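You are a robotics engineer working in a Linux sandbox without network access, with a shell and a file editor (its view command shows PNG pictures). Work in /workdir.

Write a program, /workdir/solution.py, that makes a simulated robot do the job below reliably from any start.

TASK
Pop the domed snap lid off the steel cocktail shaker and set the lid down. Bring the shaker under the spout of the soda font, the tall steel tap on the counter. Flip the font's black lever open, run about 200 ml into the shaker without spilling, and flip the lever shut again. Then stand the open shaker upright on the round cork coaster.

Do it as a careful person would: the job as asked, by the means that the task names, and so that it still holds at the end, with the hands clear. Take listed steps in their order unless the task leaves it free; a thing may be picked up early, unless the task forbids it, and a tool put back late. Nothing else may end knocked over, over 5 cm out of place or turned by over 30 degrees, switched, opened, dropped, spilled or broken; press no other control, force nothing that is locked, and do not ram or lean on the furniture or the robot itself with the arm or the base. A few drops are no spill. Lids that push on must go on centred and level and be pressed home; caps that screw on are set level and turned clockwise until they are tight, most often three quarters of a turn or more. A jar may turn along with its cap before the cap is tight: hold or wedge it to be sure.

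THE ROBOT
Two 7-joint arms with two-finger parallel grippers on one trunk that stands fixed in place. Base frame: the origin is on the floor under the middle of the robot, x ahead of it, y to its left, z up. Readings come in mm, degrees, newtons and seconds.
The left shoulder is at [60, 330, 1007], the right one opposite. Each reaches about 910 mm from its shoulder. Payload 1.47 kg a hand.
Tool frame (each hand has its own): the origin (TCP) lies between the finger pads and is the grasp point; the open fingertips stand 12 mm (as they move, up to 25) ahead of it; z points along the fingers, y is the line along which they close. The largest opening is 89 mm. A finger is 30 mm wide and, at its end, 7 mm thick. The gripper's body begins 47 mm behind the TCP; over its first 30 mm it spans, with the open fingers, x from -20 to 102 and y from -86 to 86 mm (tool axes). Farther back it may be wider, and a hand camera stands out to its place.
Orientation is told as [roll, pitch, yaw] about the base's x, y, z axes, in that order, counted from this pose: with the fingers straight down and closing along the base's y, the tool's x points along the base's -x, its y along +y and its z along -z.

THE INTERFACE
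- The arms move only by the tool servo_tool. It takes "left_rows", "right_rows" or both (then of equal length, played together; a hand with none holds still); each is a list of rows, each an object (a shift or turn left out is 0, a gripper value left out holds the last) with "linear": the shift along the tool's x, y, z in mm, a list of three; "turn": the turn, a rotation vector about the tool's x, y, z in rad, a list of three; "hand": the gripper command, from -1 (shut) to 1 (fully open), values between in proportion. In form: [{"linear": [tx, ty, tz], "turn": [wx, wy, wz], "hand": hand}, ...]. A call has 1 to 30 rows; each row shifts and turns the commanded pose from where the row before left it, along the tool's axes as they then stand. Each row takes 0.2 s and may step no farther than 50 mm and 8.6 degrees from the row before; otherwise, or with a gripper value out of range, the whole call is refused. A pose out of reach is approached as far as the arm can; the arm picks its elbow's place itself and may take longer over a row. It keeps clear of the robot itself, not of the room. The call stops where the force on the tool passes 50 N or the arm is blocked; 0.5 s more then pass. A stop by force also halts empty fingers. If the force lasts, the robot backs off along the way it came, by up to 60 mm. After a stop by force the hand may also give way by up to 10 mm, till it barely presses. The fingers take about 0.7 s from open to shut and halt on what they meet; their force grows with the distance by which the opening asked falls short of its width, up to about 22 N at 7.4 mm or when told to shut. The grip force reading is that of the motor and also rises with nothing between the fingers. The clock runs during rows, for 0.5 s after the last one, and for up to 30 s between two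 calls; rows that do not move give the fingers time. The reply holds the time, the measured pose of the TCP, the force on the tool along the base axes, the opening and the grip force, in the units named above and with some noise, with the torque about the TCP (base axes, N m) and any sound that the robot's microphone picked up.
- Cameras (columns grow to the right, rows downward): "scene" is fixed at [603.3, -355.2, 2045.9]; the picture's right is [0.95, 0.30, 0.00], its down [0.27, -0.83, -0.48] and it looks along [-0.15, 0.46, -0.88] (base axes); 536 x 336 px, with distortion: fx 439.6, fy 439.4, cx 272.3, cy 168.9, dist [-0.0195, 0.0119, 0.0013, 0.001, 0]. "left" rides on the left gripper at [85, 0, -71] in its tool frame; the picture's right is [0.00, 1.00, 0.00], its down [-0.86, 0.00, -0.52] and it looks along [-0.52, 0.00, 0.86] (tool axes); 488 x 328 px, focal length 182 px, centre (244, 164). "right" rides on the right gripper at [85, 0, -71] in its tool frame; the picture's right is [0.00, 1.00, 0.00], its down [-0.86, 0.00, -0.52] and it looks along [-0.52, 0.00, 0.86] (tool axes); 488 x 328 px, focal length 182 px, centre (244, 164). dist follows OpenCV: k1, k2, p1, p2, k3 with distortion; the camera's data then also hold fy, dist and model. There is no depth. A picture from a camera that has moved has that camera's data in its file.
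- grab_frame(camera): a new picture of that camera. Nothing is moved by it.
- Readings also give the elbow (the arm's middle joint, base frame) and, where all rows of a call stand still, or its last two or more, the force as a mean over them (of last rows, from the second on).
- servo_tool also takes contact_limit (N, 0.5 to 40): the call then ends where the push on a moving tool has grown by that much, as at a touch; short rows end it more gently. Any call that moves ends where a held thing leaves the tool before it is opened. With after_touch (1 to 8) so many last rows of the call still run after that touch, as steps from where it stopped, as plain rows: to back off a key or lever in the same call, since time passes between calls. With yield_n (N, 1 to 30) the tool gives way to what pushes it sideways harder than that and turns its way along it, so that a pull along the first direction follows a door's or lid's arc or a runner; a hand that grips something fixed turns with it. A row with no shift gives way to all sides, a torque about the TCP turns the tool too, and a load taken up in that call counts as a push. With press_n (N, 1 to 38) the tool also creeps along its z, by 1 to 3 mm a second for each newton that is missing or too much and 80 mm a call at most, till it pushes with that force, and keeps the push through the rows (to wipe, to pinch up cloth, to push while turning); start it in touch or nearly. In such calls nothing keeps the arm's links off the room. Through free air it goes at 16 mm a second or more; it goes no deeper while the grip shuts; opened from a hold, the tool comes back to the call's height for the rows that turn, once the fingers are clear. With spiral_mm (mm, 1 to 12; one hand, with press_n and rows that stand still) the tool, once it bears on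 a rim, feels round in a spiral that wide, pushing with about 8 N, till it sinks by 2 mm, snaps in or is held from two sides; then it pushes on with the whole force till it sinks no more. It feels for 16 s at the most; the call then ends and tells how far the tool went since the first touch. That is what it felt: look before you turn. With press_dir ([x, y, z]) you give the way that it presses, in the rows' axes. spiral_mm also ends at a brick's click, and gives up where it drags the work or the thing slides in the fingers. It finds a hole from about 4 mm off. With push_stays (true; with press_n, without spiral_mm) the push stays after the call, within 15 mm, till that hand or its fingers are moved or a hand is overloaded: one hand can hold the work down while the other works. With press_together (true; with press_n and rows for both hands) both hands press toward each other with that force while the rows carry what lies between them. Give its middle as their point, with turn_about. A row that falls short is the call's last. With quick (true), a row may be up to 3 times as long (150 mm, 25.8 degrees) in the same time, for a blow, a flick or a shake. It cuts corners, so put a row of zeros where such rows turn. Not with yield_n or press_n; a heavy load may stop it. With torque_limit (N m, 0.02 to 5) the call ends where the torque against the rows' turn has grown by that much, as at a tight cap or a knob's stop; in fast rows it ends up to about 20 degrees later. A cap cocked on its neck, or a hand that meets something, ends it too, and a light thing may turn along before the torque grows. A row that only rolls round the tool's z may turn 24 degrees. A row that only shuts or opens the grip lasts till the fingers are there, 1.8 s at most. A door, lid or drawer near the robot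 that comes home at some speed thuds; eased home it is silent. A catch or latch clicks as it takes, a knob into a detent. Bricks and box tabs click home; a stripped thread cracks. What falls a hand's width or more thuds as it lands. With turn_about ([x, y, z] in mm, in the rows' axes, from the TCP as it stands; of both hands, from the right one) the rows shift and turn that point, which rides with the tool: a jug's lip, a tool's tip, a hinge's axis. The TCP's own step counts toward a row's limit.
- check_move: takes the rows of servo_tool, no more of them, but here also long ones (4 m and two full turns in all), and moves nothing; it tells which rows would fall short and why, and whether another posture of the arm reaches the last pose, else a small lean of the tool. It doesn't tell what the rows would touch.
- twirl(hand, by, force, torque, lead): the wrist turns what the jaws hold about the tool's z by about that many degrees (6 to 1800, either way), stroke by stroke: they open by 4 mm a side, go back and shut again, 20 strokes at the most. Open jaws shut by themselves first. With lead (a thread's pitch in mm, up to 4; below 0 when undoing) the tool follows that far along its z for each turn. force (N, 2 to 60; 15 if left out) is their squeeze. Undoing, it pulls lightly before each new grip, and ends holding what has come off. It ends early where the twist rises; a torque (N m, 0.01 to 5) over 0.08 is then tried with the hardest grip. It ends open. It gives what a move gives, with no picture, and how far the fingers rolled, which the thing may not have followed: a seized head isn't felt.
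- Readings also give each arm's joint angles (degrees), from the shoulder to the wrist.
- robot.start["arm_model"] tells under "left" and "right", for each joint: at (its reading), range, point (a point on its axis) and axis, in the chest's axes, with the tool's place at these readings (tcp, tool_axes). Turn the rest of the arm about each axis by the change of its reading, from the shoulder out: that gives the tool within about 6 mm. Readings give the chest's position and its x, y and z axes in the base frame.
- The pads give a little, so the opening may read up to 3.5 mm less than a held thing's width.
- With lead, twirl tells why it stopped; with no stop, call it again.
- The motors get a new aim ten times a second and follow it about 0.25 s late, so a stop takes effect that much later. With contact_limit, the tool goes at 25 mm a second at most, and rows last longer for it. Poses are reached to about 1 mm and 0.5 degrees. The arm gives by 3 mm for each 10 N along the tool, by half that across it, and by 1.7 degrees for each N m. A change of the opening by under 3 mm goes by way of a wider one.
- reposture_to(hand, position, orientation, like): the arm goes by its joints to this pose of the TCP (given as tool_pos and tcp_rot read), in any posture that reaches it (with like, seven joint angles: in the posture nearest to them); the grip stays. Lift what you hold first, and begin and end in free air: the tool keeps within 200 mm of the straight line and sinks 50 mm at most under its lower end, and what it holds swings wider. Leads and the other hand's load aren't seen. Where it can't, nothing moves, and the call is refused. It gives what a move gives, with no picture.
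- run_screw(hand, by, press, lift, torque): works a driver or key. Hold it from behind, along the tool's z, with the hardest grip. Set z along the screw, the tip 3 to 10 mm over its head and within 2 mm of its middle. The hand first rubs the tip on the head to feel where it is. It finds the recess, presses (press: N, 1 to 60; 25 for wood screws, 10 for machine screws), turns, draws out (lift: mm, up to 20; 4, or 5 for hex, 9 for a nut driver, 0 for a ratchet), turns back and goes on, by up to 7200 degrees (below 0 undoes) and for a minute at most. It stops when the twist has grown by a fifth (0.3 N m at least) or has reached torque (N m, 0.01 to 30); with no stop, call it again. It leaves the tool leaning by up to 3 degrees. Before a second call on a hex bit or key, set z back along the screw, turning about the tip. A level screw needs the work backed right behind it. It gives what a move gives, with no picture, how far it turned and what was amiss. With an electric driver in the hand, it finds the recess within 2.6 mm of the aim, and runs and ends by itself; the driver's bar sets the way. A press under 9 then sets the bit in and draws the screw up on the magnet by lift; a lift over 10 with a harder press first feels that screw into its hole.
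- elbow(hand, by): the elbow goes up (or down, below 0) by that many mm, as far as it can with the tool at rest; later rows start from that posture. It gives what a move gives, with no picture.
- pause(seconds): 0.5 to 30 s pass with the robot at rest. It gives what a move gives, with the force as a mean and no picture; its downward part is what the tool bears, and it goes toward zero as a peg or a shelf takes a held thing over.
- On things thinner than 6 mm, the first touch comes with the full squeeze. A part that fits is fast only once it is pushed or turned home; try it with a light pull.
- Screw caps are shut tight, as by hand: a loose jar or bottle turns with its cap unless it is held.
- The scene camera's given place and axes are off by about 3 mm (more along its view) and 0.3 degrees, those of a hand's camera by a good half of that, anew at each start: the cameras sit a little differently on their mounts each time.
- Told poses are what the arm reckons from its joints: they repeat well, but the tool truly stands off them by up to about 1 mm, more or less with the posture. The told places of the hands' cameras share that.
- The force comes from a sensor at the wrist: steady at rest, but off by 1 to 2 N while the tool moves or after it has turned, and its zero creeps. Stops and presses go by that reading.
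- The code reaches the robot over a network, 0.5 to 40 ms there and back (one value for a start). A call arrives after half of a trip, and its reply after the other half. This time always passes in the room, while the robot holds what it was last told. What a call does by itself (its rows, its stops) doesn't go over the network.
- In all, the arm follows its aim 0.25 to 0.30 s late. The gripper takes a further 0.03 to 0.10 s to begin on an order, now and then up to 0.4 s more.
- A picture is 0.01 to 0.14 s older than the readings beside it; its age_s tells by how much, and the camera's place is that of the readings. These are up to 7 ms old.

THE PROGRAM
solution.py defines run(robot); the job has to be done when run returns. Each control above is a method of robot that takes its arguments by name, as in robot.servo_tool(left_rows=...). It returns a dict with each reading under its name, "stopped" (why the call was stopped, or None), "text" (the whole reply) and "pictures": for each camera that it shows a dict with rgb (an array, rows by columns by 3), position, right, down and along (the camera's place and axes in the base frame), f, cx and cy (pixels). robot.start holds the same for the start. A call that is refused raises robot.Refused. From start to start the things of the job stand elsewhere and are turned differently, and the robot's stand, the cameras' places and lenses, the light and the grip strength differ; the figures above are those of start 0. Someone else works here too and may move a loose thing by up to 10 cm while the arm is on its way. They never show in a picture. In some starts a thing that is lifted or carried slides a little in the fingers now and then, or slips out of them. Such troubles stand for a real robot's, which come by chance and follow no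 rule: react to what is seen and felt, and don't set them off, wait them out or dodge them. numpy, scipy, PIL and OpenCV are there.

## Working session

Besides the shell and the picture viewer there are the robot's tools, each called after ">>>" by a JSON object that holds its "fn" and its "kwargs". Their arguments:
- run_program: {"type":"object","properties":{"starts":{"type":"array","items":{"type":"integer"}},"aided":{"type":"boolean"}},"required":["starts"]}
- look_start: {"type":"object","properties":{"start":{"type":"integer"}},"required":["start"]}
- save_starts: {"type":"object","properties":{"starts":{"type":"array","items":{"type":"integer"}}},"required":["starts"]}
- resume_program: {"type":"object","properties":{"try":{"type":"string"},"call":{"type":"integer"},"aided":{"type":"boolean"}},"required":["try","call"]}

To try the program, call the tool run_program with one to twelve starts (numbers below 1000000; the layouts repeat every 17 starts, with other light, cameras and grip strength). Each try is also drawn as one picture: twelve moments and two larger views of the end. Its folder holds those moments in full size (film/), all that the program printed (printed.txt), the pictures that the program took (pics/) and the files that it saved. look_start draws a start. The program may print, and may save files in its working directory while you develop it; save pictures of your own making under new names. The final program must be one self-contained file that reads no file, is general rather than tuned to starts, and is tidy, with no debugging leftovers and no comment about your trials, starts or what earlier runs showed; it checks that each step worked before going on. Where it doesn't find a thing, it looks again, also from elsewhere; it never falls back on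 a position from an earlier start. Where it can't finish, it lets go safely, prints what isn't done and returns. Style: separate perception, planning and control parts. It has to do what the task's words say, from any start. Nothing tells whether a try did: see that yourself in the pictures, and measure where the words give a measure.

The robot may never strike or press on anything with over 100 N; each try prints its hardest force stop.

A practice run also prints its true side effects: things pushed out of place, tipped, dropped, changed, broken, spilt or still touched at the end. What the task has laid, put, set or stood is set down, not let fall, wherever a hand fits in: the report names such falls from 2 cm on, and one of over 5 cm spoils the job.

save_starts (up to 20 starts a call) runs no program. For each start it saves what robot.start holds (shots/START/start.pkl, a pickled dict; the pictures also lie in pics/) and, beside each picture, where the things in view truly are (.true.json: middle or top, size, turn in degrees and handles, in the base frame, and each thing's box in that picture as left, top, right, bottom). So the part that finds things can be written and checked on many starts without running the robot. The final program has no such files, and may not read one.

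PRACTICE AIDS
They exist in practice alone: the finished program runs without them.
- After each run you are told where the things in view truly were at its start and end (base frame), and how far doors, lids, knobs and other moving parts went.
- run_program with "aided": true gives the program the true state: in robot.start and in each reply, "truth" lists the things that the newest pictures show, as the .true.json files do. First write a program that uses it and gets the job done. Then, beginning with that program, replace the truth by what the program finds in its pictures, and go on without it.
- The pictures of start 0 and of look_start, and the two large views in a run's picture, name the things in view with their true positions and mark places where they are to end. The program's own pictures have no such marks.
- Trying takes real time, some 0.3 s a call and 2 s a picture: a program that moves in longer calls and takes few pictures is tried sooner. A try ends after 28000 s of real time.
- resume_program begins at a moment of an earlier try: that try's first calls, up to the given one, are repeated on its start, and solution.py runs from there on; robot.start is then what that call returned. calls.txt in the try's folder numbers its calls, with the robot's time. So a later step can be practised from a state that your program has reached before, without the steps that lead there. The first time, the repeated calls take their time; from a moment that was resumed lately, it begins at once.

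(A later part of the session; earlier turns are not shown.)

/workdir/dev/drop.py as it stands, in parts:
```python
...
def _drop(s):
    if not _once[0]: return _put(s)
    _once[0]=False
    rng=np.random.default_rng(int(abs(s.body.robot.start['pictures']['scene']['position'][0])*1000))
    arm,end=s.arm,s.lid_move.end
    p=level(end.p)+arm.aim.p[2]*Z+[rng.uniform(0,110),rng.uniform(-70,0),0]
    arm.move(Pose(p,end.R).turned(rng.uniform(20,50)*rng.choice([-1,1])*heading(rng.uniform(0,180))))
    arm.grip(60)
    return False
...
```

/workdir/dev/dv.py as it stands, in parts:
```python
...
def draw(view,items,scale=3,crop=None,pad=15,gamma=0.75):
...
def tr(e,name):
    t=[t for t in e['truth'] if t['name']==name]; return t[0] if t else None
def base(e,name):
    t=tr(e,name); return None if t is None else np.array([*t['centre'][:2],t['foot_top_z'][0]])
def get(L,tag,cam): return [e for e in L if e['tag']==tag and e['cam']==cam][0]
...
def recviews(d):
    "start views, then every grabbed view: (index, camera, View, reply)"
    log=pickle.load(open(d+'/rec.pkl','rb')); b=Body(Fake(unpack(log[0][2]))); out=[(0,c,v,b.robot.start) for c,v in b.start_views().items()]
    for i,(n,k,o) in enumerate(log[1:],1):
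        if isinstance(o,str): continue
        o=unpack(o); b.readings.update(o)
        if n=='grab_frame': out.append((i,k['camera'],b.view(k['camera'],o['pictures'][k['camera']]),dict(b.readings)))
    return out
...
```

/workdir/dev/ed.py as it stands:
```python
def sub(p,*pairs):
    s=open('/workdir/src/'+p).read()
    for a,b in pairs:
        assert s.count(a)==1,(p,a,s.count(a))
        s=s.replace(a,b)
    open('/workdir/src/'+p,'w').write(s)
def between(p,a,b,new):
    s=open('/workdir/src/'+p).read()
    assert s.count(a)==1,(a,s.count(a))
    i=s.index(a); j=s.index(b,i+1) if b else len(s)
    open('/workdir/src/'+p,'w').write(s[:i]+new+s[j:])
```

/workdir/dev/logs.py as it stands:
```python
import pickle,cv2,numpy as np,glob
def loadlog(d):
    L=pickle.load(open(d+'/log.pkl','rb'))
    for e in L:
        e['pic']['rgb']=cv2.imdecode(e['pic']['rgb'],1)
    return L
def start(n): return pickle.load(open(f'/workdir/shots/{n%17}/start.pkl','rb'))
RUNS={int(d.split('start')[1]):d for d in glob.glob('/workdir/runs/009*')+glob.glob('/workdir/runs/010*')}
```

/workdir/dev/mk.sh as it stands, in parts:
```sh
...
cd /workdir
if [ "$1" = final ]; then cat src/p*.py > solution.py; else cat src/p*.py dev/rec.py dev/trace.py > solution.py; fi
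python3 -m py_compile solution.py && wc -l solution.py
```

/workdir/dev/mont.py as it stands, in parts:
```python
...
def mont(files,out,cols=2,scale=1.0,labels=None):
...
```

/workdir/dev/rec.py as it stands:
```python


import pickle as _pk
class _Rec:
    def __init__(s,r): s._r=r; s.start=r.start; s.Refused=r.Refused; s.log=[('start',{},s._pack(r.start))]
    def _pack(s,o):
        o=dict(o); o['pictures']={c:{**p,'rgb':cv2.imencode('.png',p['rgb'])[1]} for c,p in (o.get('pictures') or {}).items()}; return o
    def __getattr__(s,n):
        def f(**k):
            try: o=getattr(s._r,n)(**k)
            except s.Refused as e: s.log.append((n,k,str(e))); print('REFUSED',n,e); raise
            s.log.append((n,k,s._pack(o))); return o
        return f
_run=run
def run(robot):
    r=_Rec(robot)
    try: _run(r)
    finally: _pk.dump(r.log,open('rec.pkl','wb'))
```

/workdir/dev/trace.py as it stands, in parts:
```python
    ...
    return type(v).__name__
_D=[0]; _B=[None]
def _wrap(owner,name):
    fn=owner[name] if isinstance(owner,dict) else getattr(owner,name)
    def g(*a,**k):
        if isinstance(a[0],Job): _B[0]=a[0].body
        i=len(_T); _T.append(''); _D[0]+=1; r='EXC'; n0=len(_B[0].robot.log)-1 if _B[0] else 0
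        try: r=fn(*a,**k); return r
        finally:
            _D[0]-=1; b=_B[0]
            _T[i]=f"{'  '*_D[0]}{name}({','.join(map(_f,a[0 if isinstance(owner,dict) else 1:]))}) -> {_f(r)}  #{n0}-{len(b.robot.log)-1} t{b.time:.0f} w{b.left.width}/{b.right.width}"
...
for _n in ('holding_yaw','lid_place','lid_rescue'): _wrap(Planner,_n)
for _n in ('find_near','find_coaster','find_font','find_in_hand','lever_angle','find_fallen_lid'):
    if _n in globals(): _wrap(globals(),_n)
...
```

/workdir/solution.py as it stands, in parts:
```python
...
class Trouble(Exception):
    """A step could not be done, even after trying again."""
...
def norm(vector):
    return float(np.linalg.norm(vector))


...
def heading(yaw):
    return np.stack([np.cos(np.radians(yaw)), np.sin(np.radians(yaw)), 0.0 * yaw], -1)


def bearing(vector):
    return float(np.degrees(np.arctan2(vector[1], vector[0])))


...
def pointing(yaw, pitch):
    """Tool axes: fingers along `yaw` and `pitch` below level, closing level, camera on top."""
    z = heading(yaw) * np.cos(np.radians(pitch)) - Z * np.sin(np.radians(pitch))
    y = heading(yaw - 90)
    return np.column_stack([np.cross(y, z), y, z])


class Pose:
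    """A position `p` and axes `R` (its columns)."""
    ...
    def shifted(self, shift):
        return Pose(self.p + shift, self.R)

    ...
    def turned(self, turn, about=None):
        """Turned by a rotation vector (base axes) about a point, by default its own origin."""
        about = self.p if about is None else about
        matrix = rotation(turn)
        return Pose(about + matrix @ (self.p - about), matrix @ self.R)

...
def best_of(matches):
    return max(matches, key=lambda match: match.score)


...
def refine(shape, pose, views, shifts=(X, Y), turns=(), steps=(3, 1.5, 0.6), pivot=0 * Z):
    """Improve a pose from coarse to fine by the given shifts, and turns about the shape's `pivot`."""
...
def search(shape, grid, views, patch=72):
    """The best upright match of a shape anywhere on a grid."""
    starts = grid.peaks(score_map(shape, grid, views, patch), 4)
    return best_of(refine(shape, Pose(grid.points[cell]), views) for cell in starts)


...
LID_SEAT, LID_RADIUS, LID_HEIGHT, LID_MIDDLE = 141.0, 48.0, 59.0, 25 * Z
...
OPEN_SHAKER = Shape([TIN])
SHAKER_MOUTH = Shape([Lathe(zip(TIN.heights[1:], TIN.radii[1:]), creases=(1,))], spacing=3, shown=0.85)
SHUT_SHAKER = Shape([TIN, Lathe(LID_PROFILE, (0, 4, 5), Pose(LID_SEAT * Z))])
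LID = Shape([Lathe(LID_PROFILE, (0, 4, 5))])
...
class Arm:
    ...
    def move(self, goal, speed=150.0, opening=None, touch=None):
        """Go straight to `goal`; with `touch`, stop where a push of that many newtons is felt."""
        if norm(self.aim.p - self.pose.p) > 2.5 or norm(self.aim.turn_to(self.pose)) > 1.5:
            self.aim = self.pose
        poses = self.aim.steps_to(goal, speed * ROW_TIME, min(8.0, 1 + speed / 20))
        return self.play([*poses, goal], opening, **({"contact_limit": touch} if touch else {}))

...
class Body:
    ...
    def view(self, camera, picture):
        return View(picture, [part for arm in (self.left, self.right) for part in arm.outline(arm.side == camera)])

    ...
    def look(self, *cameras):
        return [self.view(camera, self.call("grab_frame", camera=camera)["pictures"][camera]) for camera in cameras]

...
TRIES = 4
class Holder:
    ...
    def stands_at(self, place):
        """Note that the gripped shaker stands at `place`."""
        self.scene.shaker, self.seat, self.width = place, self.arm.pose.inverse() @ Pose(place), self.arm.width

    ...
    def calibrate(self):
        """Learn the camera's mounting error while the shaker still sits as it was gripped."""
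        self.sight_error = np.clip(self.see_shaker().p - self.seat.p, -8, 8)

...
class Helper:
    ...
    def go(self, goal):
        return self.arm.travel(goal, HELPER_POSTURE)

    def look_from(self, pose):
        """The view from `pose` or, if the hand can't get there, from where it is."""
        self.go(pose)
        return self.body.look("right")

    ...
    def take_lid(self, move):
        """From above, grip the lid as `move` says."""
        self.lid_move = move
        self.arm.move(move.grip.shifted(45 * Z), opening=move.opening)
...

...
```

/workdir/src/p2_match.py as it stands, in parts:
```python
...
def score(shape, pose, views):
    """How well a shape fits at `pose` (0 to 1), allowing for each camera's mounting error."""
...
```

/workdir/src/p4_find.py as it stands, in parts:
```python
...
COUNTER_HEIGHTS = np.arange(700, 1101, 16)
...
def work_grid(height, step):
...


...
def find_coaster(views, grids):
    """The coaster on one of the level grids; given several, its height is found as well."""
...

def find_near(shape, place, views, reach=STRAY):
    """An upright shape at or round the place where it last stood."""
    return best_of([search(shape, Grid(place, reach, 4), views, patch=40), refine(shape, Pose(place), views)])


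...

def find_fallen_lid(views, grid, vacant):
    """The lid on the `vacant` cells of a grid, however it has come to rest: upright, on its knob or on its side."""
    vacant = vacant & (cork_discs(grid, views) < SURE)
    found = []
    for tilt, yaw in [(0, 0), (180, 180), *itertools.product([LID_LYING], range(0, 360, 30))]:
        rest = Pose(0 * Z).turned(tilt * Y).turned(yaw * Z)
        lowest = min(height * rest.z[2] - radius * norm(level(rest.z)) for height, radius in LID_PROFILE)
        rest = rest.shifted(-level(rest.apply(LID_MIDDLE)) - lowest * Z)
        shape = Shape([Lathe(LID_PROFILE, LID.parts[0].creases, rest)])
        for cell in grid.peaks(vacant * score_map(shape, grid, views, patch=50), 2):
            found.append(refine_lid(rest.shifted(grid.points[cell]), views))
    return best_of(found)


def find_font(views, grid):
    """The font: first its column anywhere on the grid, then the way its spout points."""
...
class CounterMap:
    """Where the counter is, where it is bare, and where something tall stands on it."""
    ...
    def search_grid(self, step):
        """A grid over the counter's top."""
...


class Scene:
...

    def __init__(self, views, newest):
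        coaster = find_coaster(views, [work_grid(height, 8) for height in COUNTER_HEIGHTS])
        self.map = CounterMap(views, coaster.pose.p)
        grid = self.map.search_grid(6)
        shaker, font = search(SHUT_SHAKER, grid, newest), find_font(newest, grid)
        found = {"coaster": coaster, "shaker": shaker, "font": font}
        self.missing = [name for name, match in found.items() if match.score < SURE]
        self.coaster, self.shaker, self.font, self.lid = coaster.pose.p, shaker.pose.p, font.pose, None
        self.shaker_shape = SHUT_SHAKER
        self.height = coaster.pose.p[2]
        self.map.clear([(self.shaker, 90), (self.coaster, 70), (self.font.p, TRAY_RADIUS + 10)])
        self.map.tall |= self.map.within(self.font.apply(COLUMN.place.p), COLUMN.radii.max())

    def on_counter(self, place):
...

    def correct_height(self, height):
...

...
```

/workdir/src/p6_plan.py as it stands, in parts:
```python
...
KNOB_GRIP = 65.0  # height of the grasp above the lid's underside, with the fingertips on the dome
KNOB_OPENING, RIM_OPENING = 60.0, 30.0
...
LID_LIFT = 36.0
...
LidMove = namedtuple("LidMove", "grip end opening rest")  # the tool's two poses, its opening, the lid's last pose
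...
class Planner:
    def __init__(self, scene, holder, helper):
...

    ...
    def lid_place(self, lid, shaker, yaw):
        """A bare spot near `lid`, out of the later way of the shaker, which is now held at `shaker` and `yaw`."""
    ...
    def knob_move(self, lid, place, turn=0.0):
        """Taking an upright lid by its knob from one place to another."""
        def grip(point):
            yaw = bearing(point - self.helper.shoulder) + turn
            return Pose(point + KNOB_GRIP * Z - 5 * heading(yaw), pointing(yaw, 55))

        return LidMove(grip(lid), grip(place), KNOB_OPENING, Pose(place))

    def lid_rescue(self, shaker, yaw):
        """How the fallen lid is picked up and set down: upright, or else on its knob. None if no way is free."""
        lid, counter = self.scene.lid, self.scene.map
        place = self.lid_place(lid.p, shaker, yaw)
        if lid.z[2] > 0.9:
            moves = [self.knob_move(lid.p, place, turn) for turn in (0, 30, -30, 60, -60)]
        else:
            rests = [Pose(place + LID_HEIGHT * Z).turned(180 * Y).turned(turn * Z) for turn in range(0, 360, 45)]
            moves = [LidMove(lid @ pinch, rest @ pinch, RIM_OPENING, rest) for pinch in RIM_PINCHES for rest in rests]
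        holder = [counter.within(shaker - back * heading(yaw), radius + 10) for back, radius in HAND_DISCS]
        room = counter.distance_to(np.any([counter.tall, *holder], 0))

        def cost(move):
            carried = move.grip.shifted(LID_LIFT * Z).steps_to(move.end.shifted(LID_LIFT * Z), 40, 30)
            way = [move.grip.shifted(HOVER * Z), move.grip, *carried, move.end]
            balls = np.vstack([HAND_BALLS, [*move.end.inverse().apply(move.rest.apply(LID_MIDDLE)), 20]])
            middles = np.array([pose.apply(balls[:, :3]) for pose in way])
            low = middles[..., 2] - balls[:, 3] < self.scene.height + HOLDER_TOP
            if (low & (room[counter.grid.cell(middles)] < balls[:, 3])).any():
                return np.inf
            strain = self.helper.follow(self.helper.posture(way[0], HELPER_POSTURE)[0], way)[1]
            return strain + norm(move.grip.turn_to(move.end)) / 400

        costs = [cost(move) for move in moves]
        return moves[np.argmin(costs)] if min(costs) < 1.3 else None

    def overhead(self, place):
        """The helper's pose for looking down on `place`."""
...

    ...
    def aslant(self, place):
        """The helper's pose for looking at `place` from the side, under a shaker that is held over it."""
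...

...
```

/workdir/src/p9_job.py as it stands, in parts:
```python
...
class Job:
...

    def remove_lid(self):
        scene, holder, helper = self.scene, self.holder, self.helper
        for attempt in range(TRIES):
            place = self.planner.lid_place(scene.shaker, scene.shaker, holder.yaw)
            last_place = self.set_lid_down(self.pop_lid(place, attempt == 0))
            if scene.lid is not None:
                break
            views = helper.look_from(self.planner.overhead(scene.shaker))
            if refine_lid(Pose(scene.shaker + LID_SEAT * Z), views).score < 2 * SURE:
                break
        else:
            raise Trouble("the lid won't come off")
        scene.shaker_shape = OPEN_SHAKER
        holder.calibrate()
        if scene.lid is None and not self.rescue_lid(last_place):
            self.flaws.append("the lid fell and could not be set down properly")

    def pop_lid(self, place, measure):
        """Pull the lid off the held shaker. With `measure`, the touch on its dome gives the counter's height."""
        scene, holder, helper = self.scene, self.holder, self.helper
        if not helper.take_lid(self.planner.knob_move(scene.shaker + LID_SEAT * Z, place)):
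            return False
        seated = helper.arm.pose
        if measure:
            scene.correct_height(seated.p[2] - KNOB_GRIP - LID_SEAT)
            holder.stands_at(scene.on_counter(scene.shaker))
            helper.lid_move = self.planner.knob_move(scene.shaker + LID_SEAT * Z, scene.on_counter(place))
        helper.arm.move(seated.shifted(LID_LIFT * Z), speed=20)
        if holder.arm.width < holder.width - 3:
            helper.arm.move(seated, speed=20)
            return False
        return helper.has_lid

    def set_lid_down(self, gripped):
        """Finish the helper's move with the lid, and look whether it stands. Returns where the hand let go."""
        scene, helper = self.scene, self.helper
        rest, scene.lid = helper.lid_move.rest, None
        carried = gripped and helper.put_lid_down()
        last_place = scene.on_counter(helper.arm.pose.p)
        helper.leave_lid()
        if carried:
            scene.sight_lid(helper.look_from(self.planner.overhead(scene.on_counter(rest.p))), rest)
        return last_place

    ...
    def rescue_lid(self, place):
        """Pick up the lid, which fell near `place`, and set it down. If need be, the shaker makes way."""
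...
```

```bash
cd /workdir && python3 - <<'E'
exec(open('dev/ed.py').read())
between('p4_find.py',"    def __init__(self, views, newest):","        found = {",'''    def __init__(self, views, newest):
        coaster = find_coaster(views, [work_grid(height, 8) for height in COUNTER_HEIGHTS])
        grid = CounterMap(views, coaster.pose.p).search_grid(6)
        shaker = find_shut_shaker(newest, grid)
        self.height = shaker.pose.p[2]
        self.map = CounterMap(views, self.on_counter(coaster.pose.p))
        font = find_font(newest, self.map.search_grid(6))
''')
sub('p4_find.py',
("self.lid = coaster.pose.p, shaker.pose.p, font.pose, None\n","self.lid = self.on_counter(coaster.pose.p), shaker.pose.p, font.pose, None\n"),
("        self.height = coaster.pose.p[2]\n",""),
("def find_near(",'''def find_shut_shaker(views, grid):
    """The shaker with its lid on. The two nearest cameras tell how high it stands."""
    pose = search(SHUT_SHAKER, grid, views).pose
    near = sorted(views, key=lambda view: norm(view.eye - pose.p))[:2]
    return best_of(refine(SHUT_SHAKER, pose.shifted(rise * Z), near, (X, Y, Z), steps=(6, 3, 1.5))
                   for rise in range(-40, 41, 20))


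def find_near('''),
("def find_fallen_lid(",'''def find_lid_on(shaker, views):
    """The lid's pose if it is on the shaker that stands at `shaker`, seated or askew; None if the mouth is open."""
    seat = Pose(shaker + LID_SEAT * Z)
    askew = [seat.shifted(6 * Z).turned(12 * heading(yaw)) for yaw in range(0, 360, 60)]
    lid = best_of(refine(LID, pose, views, (X, Y, Z), steps=(6, 3, 1.5)) for pose in [seat, *askew])
    return lid.pose if lid.score > refine(SHAKER_MOUTH, Pose(shaker), views).score else None


def find_fallen_lid('''))
between('p9_job.py',"    def remove_lid(self):","    def set_lid_down(",'''    def remove_lid(self):
        scene, holder, helper = self.scene, self.holder, self.helper
        lid = Pose(scene.shaker + LID_SEAT * Z)
        for attempt in range(TRIES):
            last_place = self.set_lid_down(self.pop_lid(lid, attempt == 0))
            if scene.lid is not None:
                break
            lid = find_lid_on(scene.shaker, helper.look_from(self.planner.aslant(scene.shaker)) + self.body.look("left"))
            if lid is None:
                break
            helper.go(self.planner.overhead(scene.shaker))
        else:
            raise Trouble("the lid won't come off")
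        scene.shaker_shape = OPEN_SHAKER
        holder.calibrate()
        if scene.lid is None and not self.rescue_lid(last_place):
            self.flaws.append("the lid fell and could not be set down properly")

    def pop_lid(self, lid, measure):
        """Pull the lid off the held shaker. With `measure`, the touch on its dome gives the counter's height."""
        scene, holder, helper = self.scene, self.holder, self.helper
        place = self.planner.lid_place(scene.shaker, scene.shaker, holder.yaw)
        if not helper.take_lid(self.planner.knob_move(lid, place)):
            return False
        seated = helper.arm.pose
        if measure:
            scene.correct_height(seated.p[2] - KNOB_GRIP - LID_SEAT)
            holder.stands_at(scene.on_counter(scene.shaker))
            helper.lid_move = self.planner.knob_move(lid, scene.on_counter(place))
        helper.arm.move(seated.shifted(LID_LIFT * Z), speed=20)
        if holder.arm.width < holder.width - 3:
            helper.arm.move(seated, speed=20)
            return False
        return helper.has_lid

''')
sub('p6_plan.py',
('''        """Taking an upright lid by its knob from one place to another."""
        def grip(point):
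            yaw = bearing(point - self.helper.shoulder) + turn
            return Pose(point + KNOB_GRIP * Z - 5 * heading(yaw), pointing(yaw, 55))

        return LidMove(grip(lid), grip(place), KNOB_OPENING, Pose(place))
''','''        """Taking a lid that stands about upright at the pose `lid` by its knob, to `place`."""
        def grip(pose):
            yaw = bearing(pose.p - self.helper.shoulder) + turn
            return Pose(pose.p + KNOB_GRIP * pose.z - 5 * heading(yaw), pointing(yaw, 55))

        return LidMove(grip(lid), grip(Pose(place)), KNOB_OPENING, Pose(place))
'''),
("self.knob_move(lid.p, place, turn)","self.knob_move(lid, place, turn)"))
s=open('dev/trace.py').read().replace("'find_fallen_lid')","'find_fallen_lid','find_lid_on','find_shut_shaker','refine_lid')").replace("def g(*a,**k):\n","def g(*a,**k):\n        if name=='refine_lid' and _D[0] and _N[-1]=='find_fallen_lid': return fn(*a,**k)\n        _N.append(name)\n").replace("_D[0]-=1; b=_B[0]","_D[0]-=1; b=_B[0]; _N.pop()").replace("_D=[0]; _B=[None]","_D=[0]; _B=[None]; _N=[]")
open('dev/trace.py','w').write(s)
s=open('dev/drop.py').read().replace("    arm.move(Pose(p","    if NEAR: arm.move(arm.aim.shifted(rng.uniform(5,45)*heading(rng.uniform(180,300))).turned(rng.uniform(0,15)*heading(rng.uniform(0,360))))\n    else: arm.move(Pose(p")
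open('dev/drop.py','w').write(s)
E
dev/mk.sh; (cat dev/drop.py; echo "NEAR=False") >> solution.py
```

```text
1644 solution.py
```

>>> {"fn": "run_program", "kwargs": {"starts": [20,22,23,25,28,29], "aided": true}}

```text
start 20: the program ran to its end; ended at 103 s after 73 calls; force stops 0; side effects: shaker/cap on the floor; picture: runs/020_start20/film.png
truly, at the start (base frame, mm): cocktail shaker middle [360.0, 170.0, 975.0], turned -90.0 degrees; coaster middle [330.0, -30.0, 903.0], turned -90.0 degrees; shaker lid middle [360.0, 170.0, 1069.0], turned -90.0 degrees; guest card middle [470.0, -100.0, 900.0], turned 17.0 degrees
truly, at the end (base frame, mm): cocktail shaker middle [360.0, 169.0, 975.0], turned -90.0 degrees; coaster middle [330.0, -30.0, 903.0], turned -90.0 degrees; muddler middle [485.0, 300.0, 914.0], turned -82.0 degrees; yellow-banded cup middle [490.0, 450.0, 941.0], turned -90.0 degrees; guest card middle [480.0, 100.0, 900.0], turned -1.0 degrees; guest card middle [500.0, 0.0, 900.0], turned 8.0 degrees; green-banded cup middle [515.0, 570.0, 941.0], turned -90.0 degrees; guest card middle [470.0, -100.0, 900.0], turned 17.0 degrees; soda font lever middle [765.0, -20.0, 1246.0], turned to 0.0 degrees (shut 0.0, open 40.0)
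truly, parts that move: soda font lever turns from 0 (shut) to 40 (open) degrees: 0 at the start, 0 to 0 on the way, 0 at the end; syrup pump slides from 0 (shut) to 20 (open) mm: -0 at the start, -0 to -0 on the way, -0 at the end
Stopped: the lid won't come off. Not done: pop the lid off and set it down.

start 22: the program ran to its end; ended at 95 s after 59 calls; force stops 0; side effects: shaker is still touched; picture: runs/020_start22/film.png
truly, at the start (base frame, mm): cocktail shaker middle [360.0, 70.0, 975.0], turned -90.0 degrees; coaster middle [330.0, -130.0, 903.0], turned -90.0 degrees; shaker lid middle [360.0, 70.0, 1069.0], turned -90.0 degrees; yellow-banded cup middle [490.0, 350.0, 941.0], turned -90.0 degrees; green-banded cup middle [515.0, 470.0, 941.0], turned -90.0 degrees; muddler middle [485.0, 200.0, 914.0], turned -82.0 degrees; red-banded cup middle [500.0, 600.0, 941.0], turned -90.0 degrees
truly, at the end (base frame, mm): cocktail shaker middle [358.0, 69.0, 975.0], turned -92.0 degrees; coaster middle [338.0, -148.0, 903.0], turned -98.0 degrees; shaker lid middle [279.0, -21.0, 929.0], turned -93.0 degrees; guest card middle [480.0, 0.0, 900.0], turned -1.0 degrees; muddler middle [485.0, 200.0, 914.0], turned -82.0 degrees; guest card middle [500.0, -100.0, 900.0], turned 8.0 degrees; guest card middle [470.0, -200.0, 900.0], turned 17.0 degrees; yellow-banded cup middle [490.0, 350.0, 941.0], turned -90.0 degrees; drip tray grate middle [710.0, -120.0, 911.0], turned -90.0 degrees; soda font drip tray middle [710.0, -120.0, 909.0], turned -90.0 degrees; green-banded cup middle [515.0, 470.0, 941.0], turned -90.0 degrees
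truly, parts that move: soda font lever turns from 0 (shut) to 40 (open) degrees: 0 at the start, 0 to 0 on the way, 0 at the end; syrup pump slides from 0 (shut) to 20 (open) mm: -0 at the start, -0 to -0 on the way, -0 at the end
The filled shaker stands on the coaster.

start 23: the program ran to its end; ended at 105 s after 73 calls; force stops 0; side effects: none; picture: runs/020_start23/film.png
truly, at the start (base frame, mm): cocktail shaker middle [360.0, 20.0, 975.0], turned -90.0 degrees; coaster middle [330.0, -180.0, 903.0], turned -90.0 degrees; yellow-banded cup middle [490.0, 300.0, 941.0], turned -90.0 degrees; shaker lid middle [360.0, 20.0, 1069.0], turned -90.0 degrees; green-banded cup middle [515.0, 420.0, 941.0], turned -90.0 degrees; muddler middle [485.0, 150.0, 914.0], turned -82.0 degrees; red-banded cup middle [500.0, 550.0, 941.0], turned -90.0 degrees; blue-banded cup middle [630.0, 480.0, 941.0], turned -90.0 degrees
truly, at the end (base frame, mm): cocktail shaker middle [360.0, 20.0, 975.0], turned -91.0 degrees; coaster middle [331.0, -182.0, 903.0], turned -89.0 degrees; muddler middle [485.0, 150.0, 914.0], turned -82.0 degrees; yellow-banded cup middle [490.0, 300.0, 941.0], turned -90.0 degrees; guest card middle [480.0, -50.0, 900.0], turned -1.0 degrees; shaker lid middle [296.0, -97.0, 933.0], turned -72.0 degrees; guest card middle [500.0, -150.0, 900.0], turned 8.0 degrees; green-banded cup middle [515.0, 420.0, 941.0], turned -90.0 degrees; guest card middle [470.0, -250.0, 900.0], turned 17.0 degrees; blue-banded cup middle [630.0, 480.0, 941.0], turned -90.0 degrees; red-banded cup middle [500.0, 550.0, 941.0], turned -90.0 degrees
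truly, parts that move: soda font lever turns from 0 (shut) to 40 (open) degrees: 0 at the start, 0 to 0 on the way, 0 at the end; syrup pump slides from 0 (shut) to 20 (open) mm: -0 at the start, -0 to -0 on the way, -0 at the end
Stopped: the lid won't come off. Not done: pop the lid off and set it down.

start 25: the program ran to its end; ended at 100 s after 64 calls; force stops 0; side effects: shaker is still touched; picture: runs/020_start25/film.png
truly, at the start (base frame, mm): cocktail shaker middle [360.0, 170.0, 975.0], turned -90.0 degrees; coaster middle [330.0, -30.0, 903.0], turned -90.0 degrees; shaker lid middle [360.0, 170.0, 1069.0], turned -90.0 degrees; guest card middle [470.0, -100.0, 900.0], turned 17.0 degrees
truly, at the end (base frame, mm): cocktail shaker middle [359.0, 169.0, 975.0], turned -90.0 degrees; coaster middle [330.0, -30.0, 903.0], turned -90.0 degrees; shaker lid middle [255.0, 98.0, 929.0], turned -39.0 degrees; guest card middle [480.0, 100.0, 900.0], turned -1.0 degrees; muddler middle [485.0, 300.0, 914.0], turned -82.0 degrees; guest card middle [500.0, 0.0, 900.0], turned 8.0 degrees; guest card middle [470.0, -100.0, 900.0], turned 17.0 degrees; yellow-banded cup middle [490.0, 450.0, 941.0], turned -90.0 degrees; drip tray grate middle [710.0, -20.0, 911.0], turned -90.0 degrees; soda font drip tray middle [710.0, -20.0, 909.0], turned -90.0 degrees; green-banded cup middle [515.0, 570.0, 941.0], turned -90.0 degrees
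truly, parts that move: soda font lever turns from 0 (shut) to 40 (open) degrees: 0 at the start, 0 to 0 on the way, 0 at the end; syrup pump slides from 0 (shut) to 20 (open) mm: -0 at the start, -0 to -0 on the way, -0 at the end
REFUSED reposture_to it found no way there; nothing moved
The filled shaker stands on the coaster.
Not done as asked: the lid fell and could not be set down properly.

start 28: the program ran to its end; ended at 104 s after 73 calls; force stops 0; side effects: coaster was pushed out of place; picture: runs/020_start28/film.png
truly, at the start (base frame, mm): cocktail shaker middle [360.0, 70.0, 975.0], turned -90.0 degrees; coaster middle [330.0, -130.0, 903.0], turned -90.0 degrees; yellow-banded cup middle [490.0, 350.0, 941.0], turned -90.0 degrees; shaker lid middle [360.0, 70.0, 1069.0], turned -90.0 degrees; green-banded cup middle [515.0, 470.0, 941.0], turned -90.0 degrees; muddler middle [485.0, 200.0, 914.0], turned -82.0 degrees; red-banded cup middle [500.0, 600.0, 941.0], turned -90.0 degrees; blue-banded cup middle [630.0, 530.0, 941.0], turned -90.0 degrees; lid middle [840.0, 280.0, 1118.0], turned -98.0 degrees; lid middle [840.0, 410.0, 1129.0], turned -85.0 degrees
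truly, at the end (base frame, mm): cocktail shaker middle [359.0, 68.0, 975.0], turned -88.0 degrees; coaster middle [325.0, -184.0, 903.0], turned -141.0 degrees; muddler middle [485.0, 200.0, 914.0], turned -82.0 degrees; yellow-banded cup middle [490.0, 350.0, 941.0], turned -90.0 degrees; guest card middle [480.0, 0.0, 900.0], turned -1.0 degrees; shaker lid middle [334.0, -71.0, 929.0], turned -29.0 degrees; guest card middle [500.0, -100.0, 900.0], turned 8.0 degrees; green-banded cup middle [515.0, 470.0, 941.0], turned -90.0 degrees; guest card middle [470.0, -200.0, 900.0], turned 17.0 degrees
truly, parts that move: soda font lever turns from 0 (shut) to 40 (open) degrees: 0 at the start, 0 to 0 on the way, 0 at the end; syrup pump slides from 0 (shut) to 20 (open) mm: -0 at the start, -0 to -0 on the way, -0 at the end
Stopped: the lid won't come off. Not done: pop the lid off and set it down.

start 29: the program ran to its end; ended at 95 s after 59 calls; force stops 0; side effects: shaker is still touched; picture: runs/020_start29/film.png
truly, at the start (base frame, mm): cocktail shaker middle [360.0, 70.0, 975.0], turned -90.0 degrees; coaster middle [330.0, -130.0, 903.0], turned -90.0 degrees; shaker lid middle [360.0, 70.0, 1069.0], turned -90.0 degrees; yellow-banded cup middle [490.0, 350.0, 941.0], turned -90.0 degrees; green-banded cup middle [515.0, 470.0, 941.0], turned -90.0 degrees; muddler middle [485.0, 200.0, 914.0], turned -82.0 degrees; red-banded cup middle [500.0, 600.0, 941.0], turned -90.0 degrees
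truly, at the end (base frame, mm): cocktail shaker middle [361.0, 69.0, 975.0], turned -90.0 degrees; coaster middle [329.0, -133.0, 903.0], turned -91.0 degrees; shaker lid middle [271.0, -16.0, 929.0], turned -66.0 degrees; guest card middle [480.0, 0.0, 900.0], turned -1.0 degrees; muddler middle [485.0, 200.0, 914.0], turned -82.0 degrees; guest card middle [500.0, -100.0, 900.0], turned 8.0 degrees; guest card middle [470.0, -200.0, 900.0], turned 17.0 degrees; yellow-banded cup middle [490.0, 350.0, 941.0], turned -90.0 degrees; drip tray grate middle [710.0, -120.0, 911.0], turned -90.0 degrees; soda font drip tray middle [710.0, -120.0, 909.0], turned -90.0 degrees
truly, parts that move: soda font lever turns from 0 (shut) to 40 (open) degrees: 0 at the start, 0 to 0 on the way, 0 at the end; syrup pump slides from 0 (shut) to 20 (open) mm: -0 at the start, -0 to -0 on the way, -0 at the end
The filled shaker stands on the coaster.
```

```bash
cd /workdir && grep -h -E "find_lid_on|find_shut|find_fallen|lid_rescue|refine_lid|  go.*False|rescue_lid" runs/020_start*/trace.txt | cut -c1-250; cat > dev/w11.py <<'E'
exec(open('/workdir/dev/dv.py').read())
import re
np.set_printoptions(suppress=True,precision=2,linewidth=200); ims=[]
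for d in sys.argv[1:]:
    ks=[int(re.search(r'#(\d+)-',l).group(1)) for l in open(d+'/trace.txt') if 'find_lid_on' in l][:1]
    R={i:(v,o) for i,c,v,o in recviews(d)}
    for k in ks:
        V=[R[k-1][0],R[k][0]]; s=base(R[k][1],'cocktail shaker'); l=tr(R[k-1][1],'shaker lid')
        seat = Pose(s + LID_SEAT * Z)
        askew = [seat.shifted(6 * Z).turned(12 * heading(yaw)) for yaw in range(0, 360, 60)]
        lid = best_of(refine(LID, pose, V, (X, Y, Z), steps=(6, 3, 1.5)) for pose in [seat, *askew]); m=refine(SHAKER_MOUTH,Pose(s),V)
        print(d[-7:],l and (l['centre'],l.get('tilt')),'lid',lid.pose.p-s,[round(score(LID,lid.pose,[v]),2) for v in V],round(lid.score,2),'mouth',[round(score(SHAKER_MOUTH,m.pose,[v]),2) for v in V],round(m.score,2))
        ims+=[draw(v,[(LID,lid.pose)],crop=(300,300),pad=25) for v in V]
mont(ims[:12],'view/m.png',4,1)
E
python3 dev/w11.py runs/020*
```

```text
  find_shut_shaker([View,View,View],Grid) -> M(P([358.9, 171.4, 897.0] z[0.0, 0.0, 1.0]),0.41)  #7-7 t8 w88.8/88.8
  find_lid_on([359.6, 169.4, 900.1],[View,View]) -> P([385.1, 152.9, 1039.6] z[-0.18, -0.1, 0.98])  #37-37 t53 w77.5/88.8
  find_lid_on([359.6, 169.4, 900.1],[View,View]) -> P([358.1, 164.9, 1039.6] z[0.0, -0.21, 0.98])  #47-47 t67 w77.5/88.8
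  find_lid_on([359.6, 169.4, 900.1],[View,View]) -> P([386.6, 151.4, 1038.1] z[-0.18, -0.1, 0.98])  #57-57 t81 w77.5/88.8
  find_lid_on([359.6, 169.4, 900.1],[View,View]) -> P([380.6, 143.9, 1042.6] z[-0.18, 0.1, 0.98])  #67-67 t94 w77.5/88.8
  find_shut_shaker([View,View,View],Grid) -> M(P([357.4, 70.4, 897.5] z[0.0, 0.0, 1.0]),0.41)  #7-7 t7 w88.9/88.9
  find_lid_on([358.2, 69.7, 901.2],[View,View]) -> None  #37-37 t54 w77.3/88.9
  rescue_lid([309.2, -88.6, 901.2]) -> True  #38-59 t95 w77.3/88.9
      find_fallen_lid([View,View,View,View],Grid,arr) -> M(P([346.3, -108.6, 901.2] z[0.0, 0.0, 1.0]),0.53)  #44-44 t59 w77.3/88.9
    lid_rescue([357.7, 69.4, 901.0],-96.0) -> [P([341.7, -106.7, 966.2] z[0.53, -0.22, -0.82]),P([265.0, -19.6, 966.2] z[0.57, -0.04, -0.82]),60.0,P([270.0, -20.0, 901.2] z[0.0, 0.0, 1.0])]  #44-44 t59 w77.3/88.9
    refine_lid(P([346.3, -108.6, 901.2] z[0.0, 0.0, 1.0]),[View]) -> M(P([343.3, -103.5, 901.2] z[0.0, 0.0, 1.0]),0.38)  #47-47 t74 w77.3/59.5
      refine_lid(P([270.0, -20.0, 901.2] z[0.0, 0.0, 1.0]),[View]) -> M(P([277.5, -20.6, 901.2] z[0.0, 0.0, 1.0]),0.69)  #59-59 t95 w77.3/88.9
  find_shut_shaker([View,View,View],Grid) -> M(P([359.6, 19.0, 899.0] z[0.0, 0.0, 1.0]),0.42)  #7-7 t7 w88.8/88.8
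  find_lid_on([359.3, 18.4, 899.6],[View,View]) -> P([378.8, -5.6, 1045.1] z[-0.18, 0.1, 0.98])  #37-37 t54 w76.4/88.8
  find_lid_on([359.3, 18.4, 899.6],[View,View]) -> P([378.8, -5.6, 1045.1] z[-0.18, 0.1, 0.98])  #47-47 t68 w76.4/88.8
  find_lid_on([359.3, 18.4, 899.6],[View,View]) -> P([378.8, -5.6, 1045.1] z[-0.18, 0.1, 0.98])  #57-57 t82 w76.4/88.8
  find_lid_on([359.3, 18.4, 899.6],[View,View]) -> P([378.8, -5.6, 1045.1] z[-0.18, 0.1, 0.98])  #67-67 t97 w76.4/88.8
  find_shut_shaker([View,View,View],Grid) -> M(P([360.0, 166.5, 901.5] z[0.0, 0.0, 1.0]),0.41)  #7-7 t8 w88.7/88.7
  find_lid_on([359.7, 168.3, 901.5],[View,View]) -> None  #37-37 t54 w78.5/88.7
  rescue_lid([300.5, 79.0, 901.5]) -> False  #38-64 t100 w78.5/88.7
      find_fallen_lid([View,View,View,View],Grid,arr) -> M(P([244.5, 9.5, 950.3] z[0.23, 0.79, -0.57]),0.44)  #44-44 t58 w78.5/88.7
    lid_rescue([359.3, 167.7, 901.3],-83.2) -> [P([196.6, 11.3, 969.7] z[0.1, 0.33, -0.94]),P([218.5, 94.3, 981.2] z[-0.0, -0.57, -0.82]),30.0,P([265.0, 85.0, 960.5] z[0.0, 0.0, -1.0])]  #44-44 t58 w78.5/88.7
    refine_lid(P([244.5, 9.5, 950.3] z[0.23, 0.79, -0.57]),[View]) -> M(P([243.5, 10.0, 950.3] z[0.21, 0.79, -0.57]),0.44)  #47-47 t73 w78.5/29.6
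      find_fallen_lid([View,View,View,View],Grid,arr) -> M(P([255.3, 93.8, 960.5] z[-0.0, 0.0, -1.0]),0.62)  #61-61 t92 w78.5/88.7
    lid_rescue([359.3, 167.8, 901.2],-83.2) -> [P([246.0, 140.3, 981.2] z[0.57, -0.0, -0.82]),P([255.7, 131.5, 981.2] z[0.57, -0.0, -0.82]),30.0,P([265.0, 85.0, 960.5] z[-0.0, 0.0, -1.0])]  #61-61 t92 w78.5/88.7
    go(P([246.0, 140.3, 1151.2] z[0.57, -0.0, -0.82])) -> False  #61-64 t100 w78.5/88.7
  find_shut_shaker([View,View,View],Grid) -> M(P([359.6, 69.5, 897.0] z[0.0, 0.0, 1.0]),0.42)  #7-7 t7 w88.8/88.8
  find_lid_on([359.7, 67.4, 900.6],[View,View]) -> P([376.2, 40.4, 1058.1] z[0.0, 0.0, 1.0])  #37-37 t53 w76.8/88.8
  find_lid_on([359.7, 67.4, 900.6],[View,View]) -> P([376.2, 40.4, 1058.1] z[0.0, 0.0, 1.0])  #47-47 t67 w76.8/88.8
  find_lid_on([359.7, 67.4, 900.6],[View,View]) -> P([376.2, 40.4, 1058.1] z[0.0, 0.0, 1.0])  #57-57 t81 w76.8/88.8
  find_lid_on([359.7, 67.4, 900.6],[View,View]) -> P([361.2, 67.4, 1040.1] z[0.0, -0.21, 0.98])  #67-67 t95 w76.8/88.8
  find_shut_shaker([View,View,View],Grid) -> M(P([362.5, 75.0, 900.5] z[0.0, 0.0, 1.0]),0.41)  #7-7 t7 w88.8/88.8
  find_lid_on([362.3, 73.0, 900.5],[View,View]) -> None  #37-37 t55 w78.1/88.8
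  rescue_lid([367.2, -49.8, 900.5]) -> True  #38-59 t95 w78.1/88.8
      find_fallen_lid([View,View,View,View],Grid,arr) -> M(P([381.3, -46.6, 900.5] z[0.0, 0.0, 1.0]),0.54)  #44-44 t60 w78.1/88.8
    lid_rescue([361.7, 72.6, 900.4],-95.6) -> [P([382.3, -51.5, 965.5] z[-0.11, 0.56, -0.82]),P([272.2, -19.5, 965.5] z[-0.25, 0.51, -0.82]),60.0,P([270.0, -15.0, 900.5] z[0.0, 0.0, 1.0])]  #44-44 t60 w78.1/88.8
    refine_lid(P([381.3, -46.6, 900.5] z[0.0, 0.0, 1.0]),[View]) -> M(P([380.4, -45.7, 900.5] z[0.0, 0.0, 1.0]),0.46)  #47-47 t74 w78.1/59.5
      refine_lid(P([270.0, -15.0, 900.5] z[0.0, 0.0, 1.0]),[View]) -> M(P([273.0, -14.1, 900.5] z[0.0, 0.0, 1.0]),0.70)  #59-59 t95 w78.1/88.8
start20 None lid [ 24.  -16.5 139.5] [0.44, 0.28] 0.37 mouth [0.16, 0.48] 0.32
start22 ([346.0, -109.0, 934.0], 5) lid [  9.  -6. 153.] [0.28, 0.34] 0.31 mouth [0.3, 0.36] 0.33
start23 ([296.0, -97.0, 933.0], 4) lid [ 19.5 -24.  145.5] [0.37, 0.39] 0.4 mouth [0.2, 0.52] 0.36
start25 ([252.0, 33.0, 932.0], 125) lid [ -3.   -9.  154.5] [0.09, 0.53] 0.31 mouth [0.23, 0.55] 0.39
start28 ([334.0, -71.0, 929.0], 0) lid [  3.   -3.  139.5] [0.24, 0.28] 0.26 mouth [0.15, 0.35] 0.25
start29 ([380.0, -48.0, 929.0], 0) lid [  3.   -1.5 141. ] [0.3, 0.28] 0.29 mouth [0.28, 0.41] 0.34
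```

View /workdir/view/m.png

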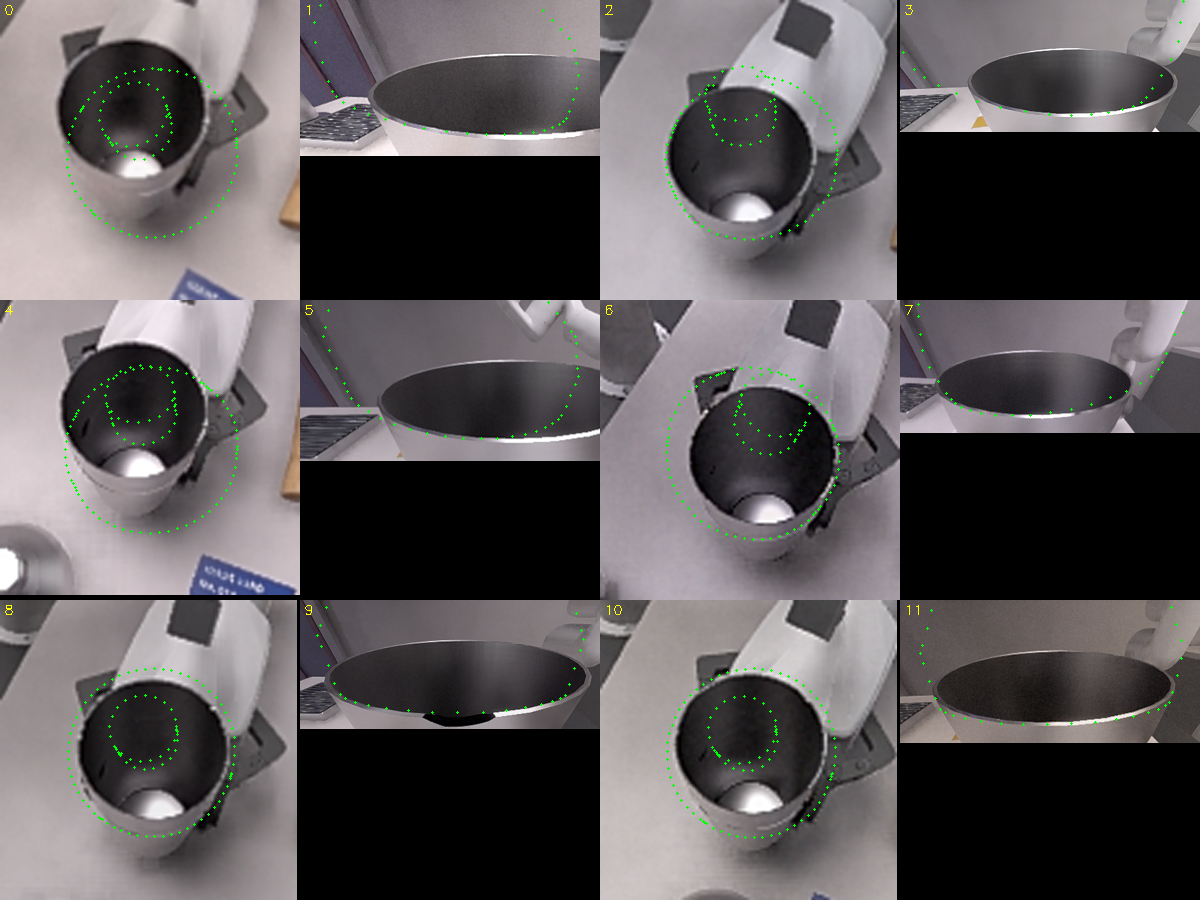

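```bash
cd /workdir; ls; ls src dev; wc -l src/*; cat dev/mk.sh
```

```text
__pycache__
dev
pics
runs
shots
solution.py
src
start0
view
dev:
calls.py
cam.py
drop.py
dv.py
e1.py
e2.py
e3.py
e4.py
e5.py
e6.py
ed.py
fitshape.py
g1.py
k1.py
k2.py
k3.py
k4.py
lib.py
logs.py
mk.sh
mont.py
rec.py
src_v1
trace.py
v1.py
v10.py
v2.py
v3.py
v4.py
v5.py
v6.py
v7.py
v8.py
v9.py
w1.py
w10.py
w11.py
w12.py
w13.py
w2.py
w3.py
w4.py
w5.py
w6.py
w7.py
w8.py
w9.py
weigh.py

src:
p0_head.py
p1_geometry.py
p2_match.py
p3_things.py
p4_find.py
p5_kin.py
p6_plan.py
p7_body.py
p8_hands.py
p9_job.py
   23 src/p0_head.py
  109 src/p1_geometry.py
  261 src/p2_match.py
   37 src/p3_things.py
  257 src/p4_find.py
   63 src/p5_kin.py
  183 src/p6_plan.py
  148 src/p7_body.py
  232 src/p8_hands.py
  269 src/p9_job.py
 1582 total
#!/bin/bash
cd /workdir
if [ "$1" = final ]; then cat src/p*.py > solution.py; else cat src/p*.py dev/rec.py dev/trace.py > solution.py; fi
python3 -m py_compile solution.py && wc -l solution.py
```

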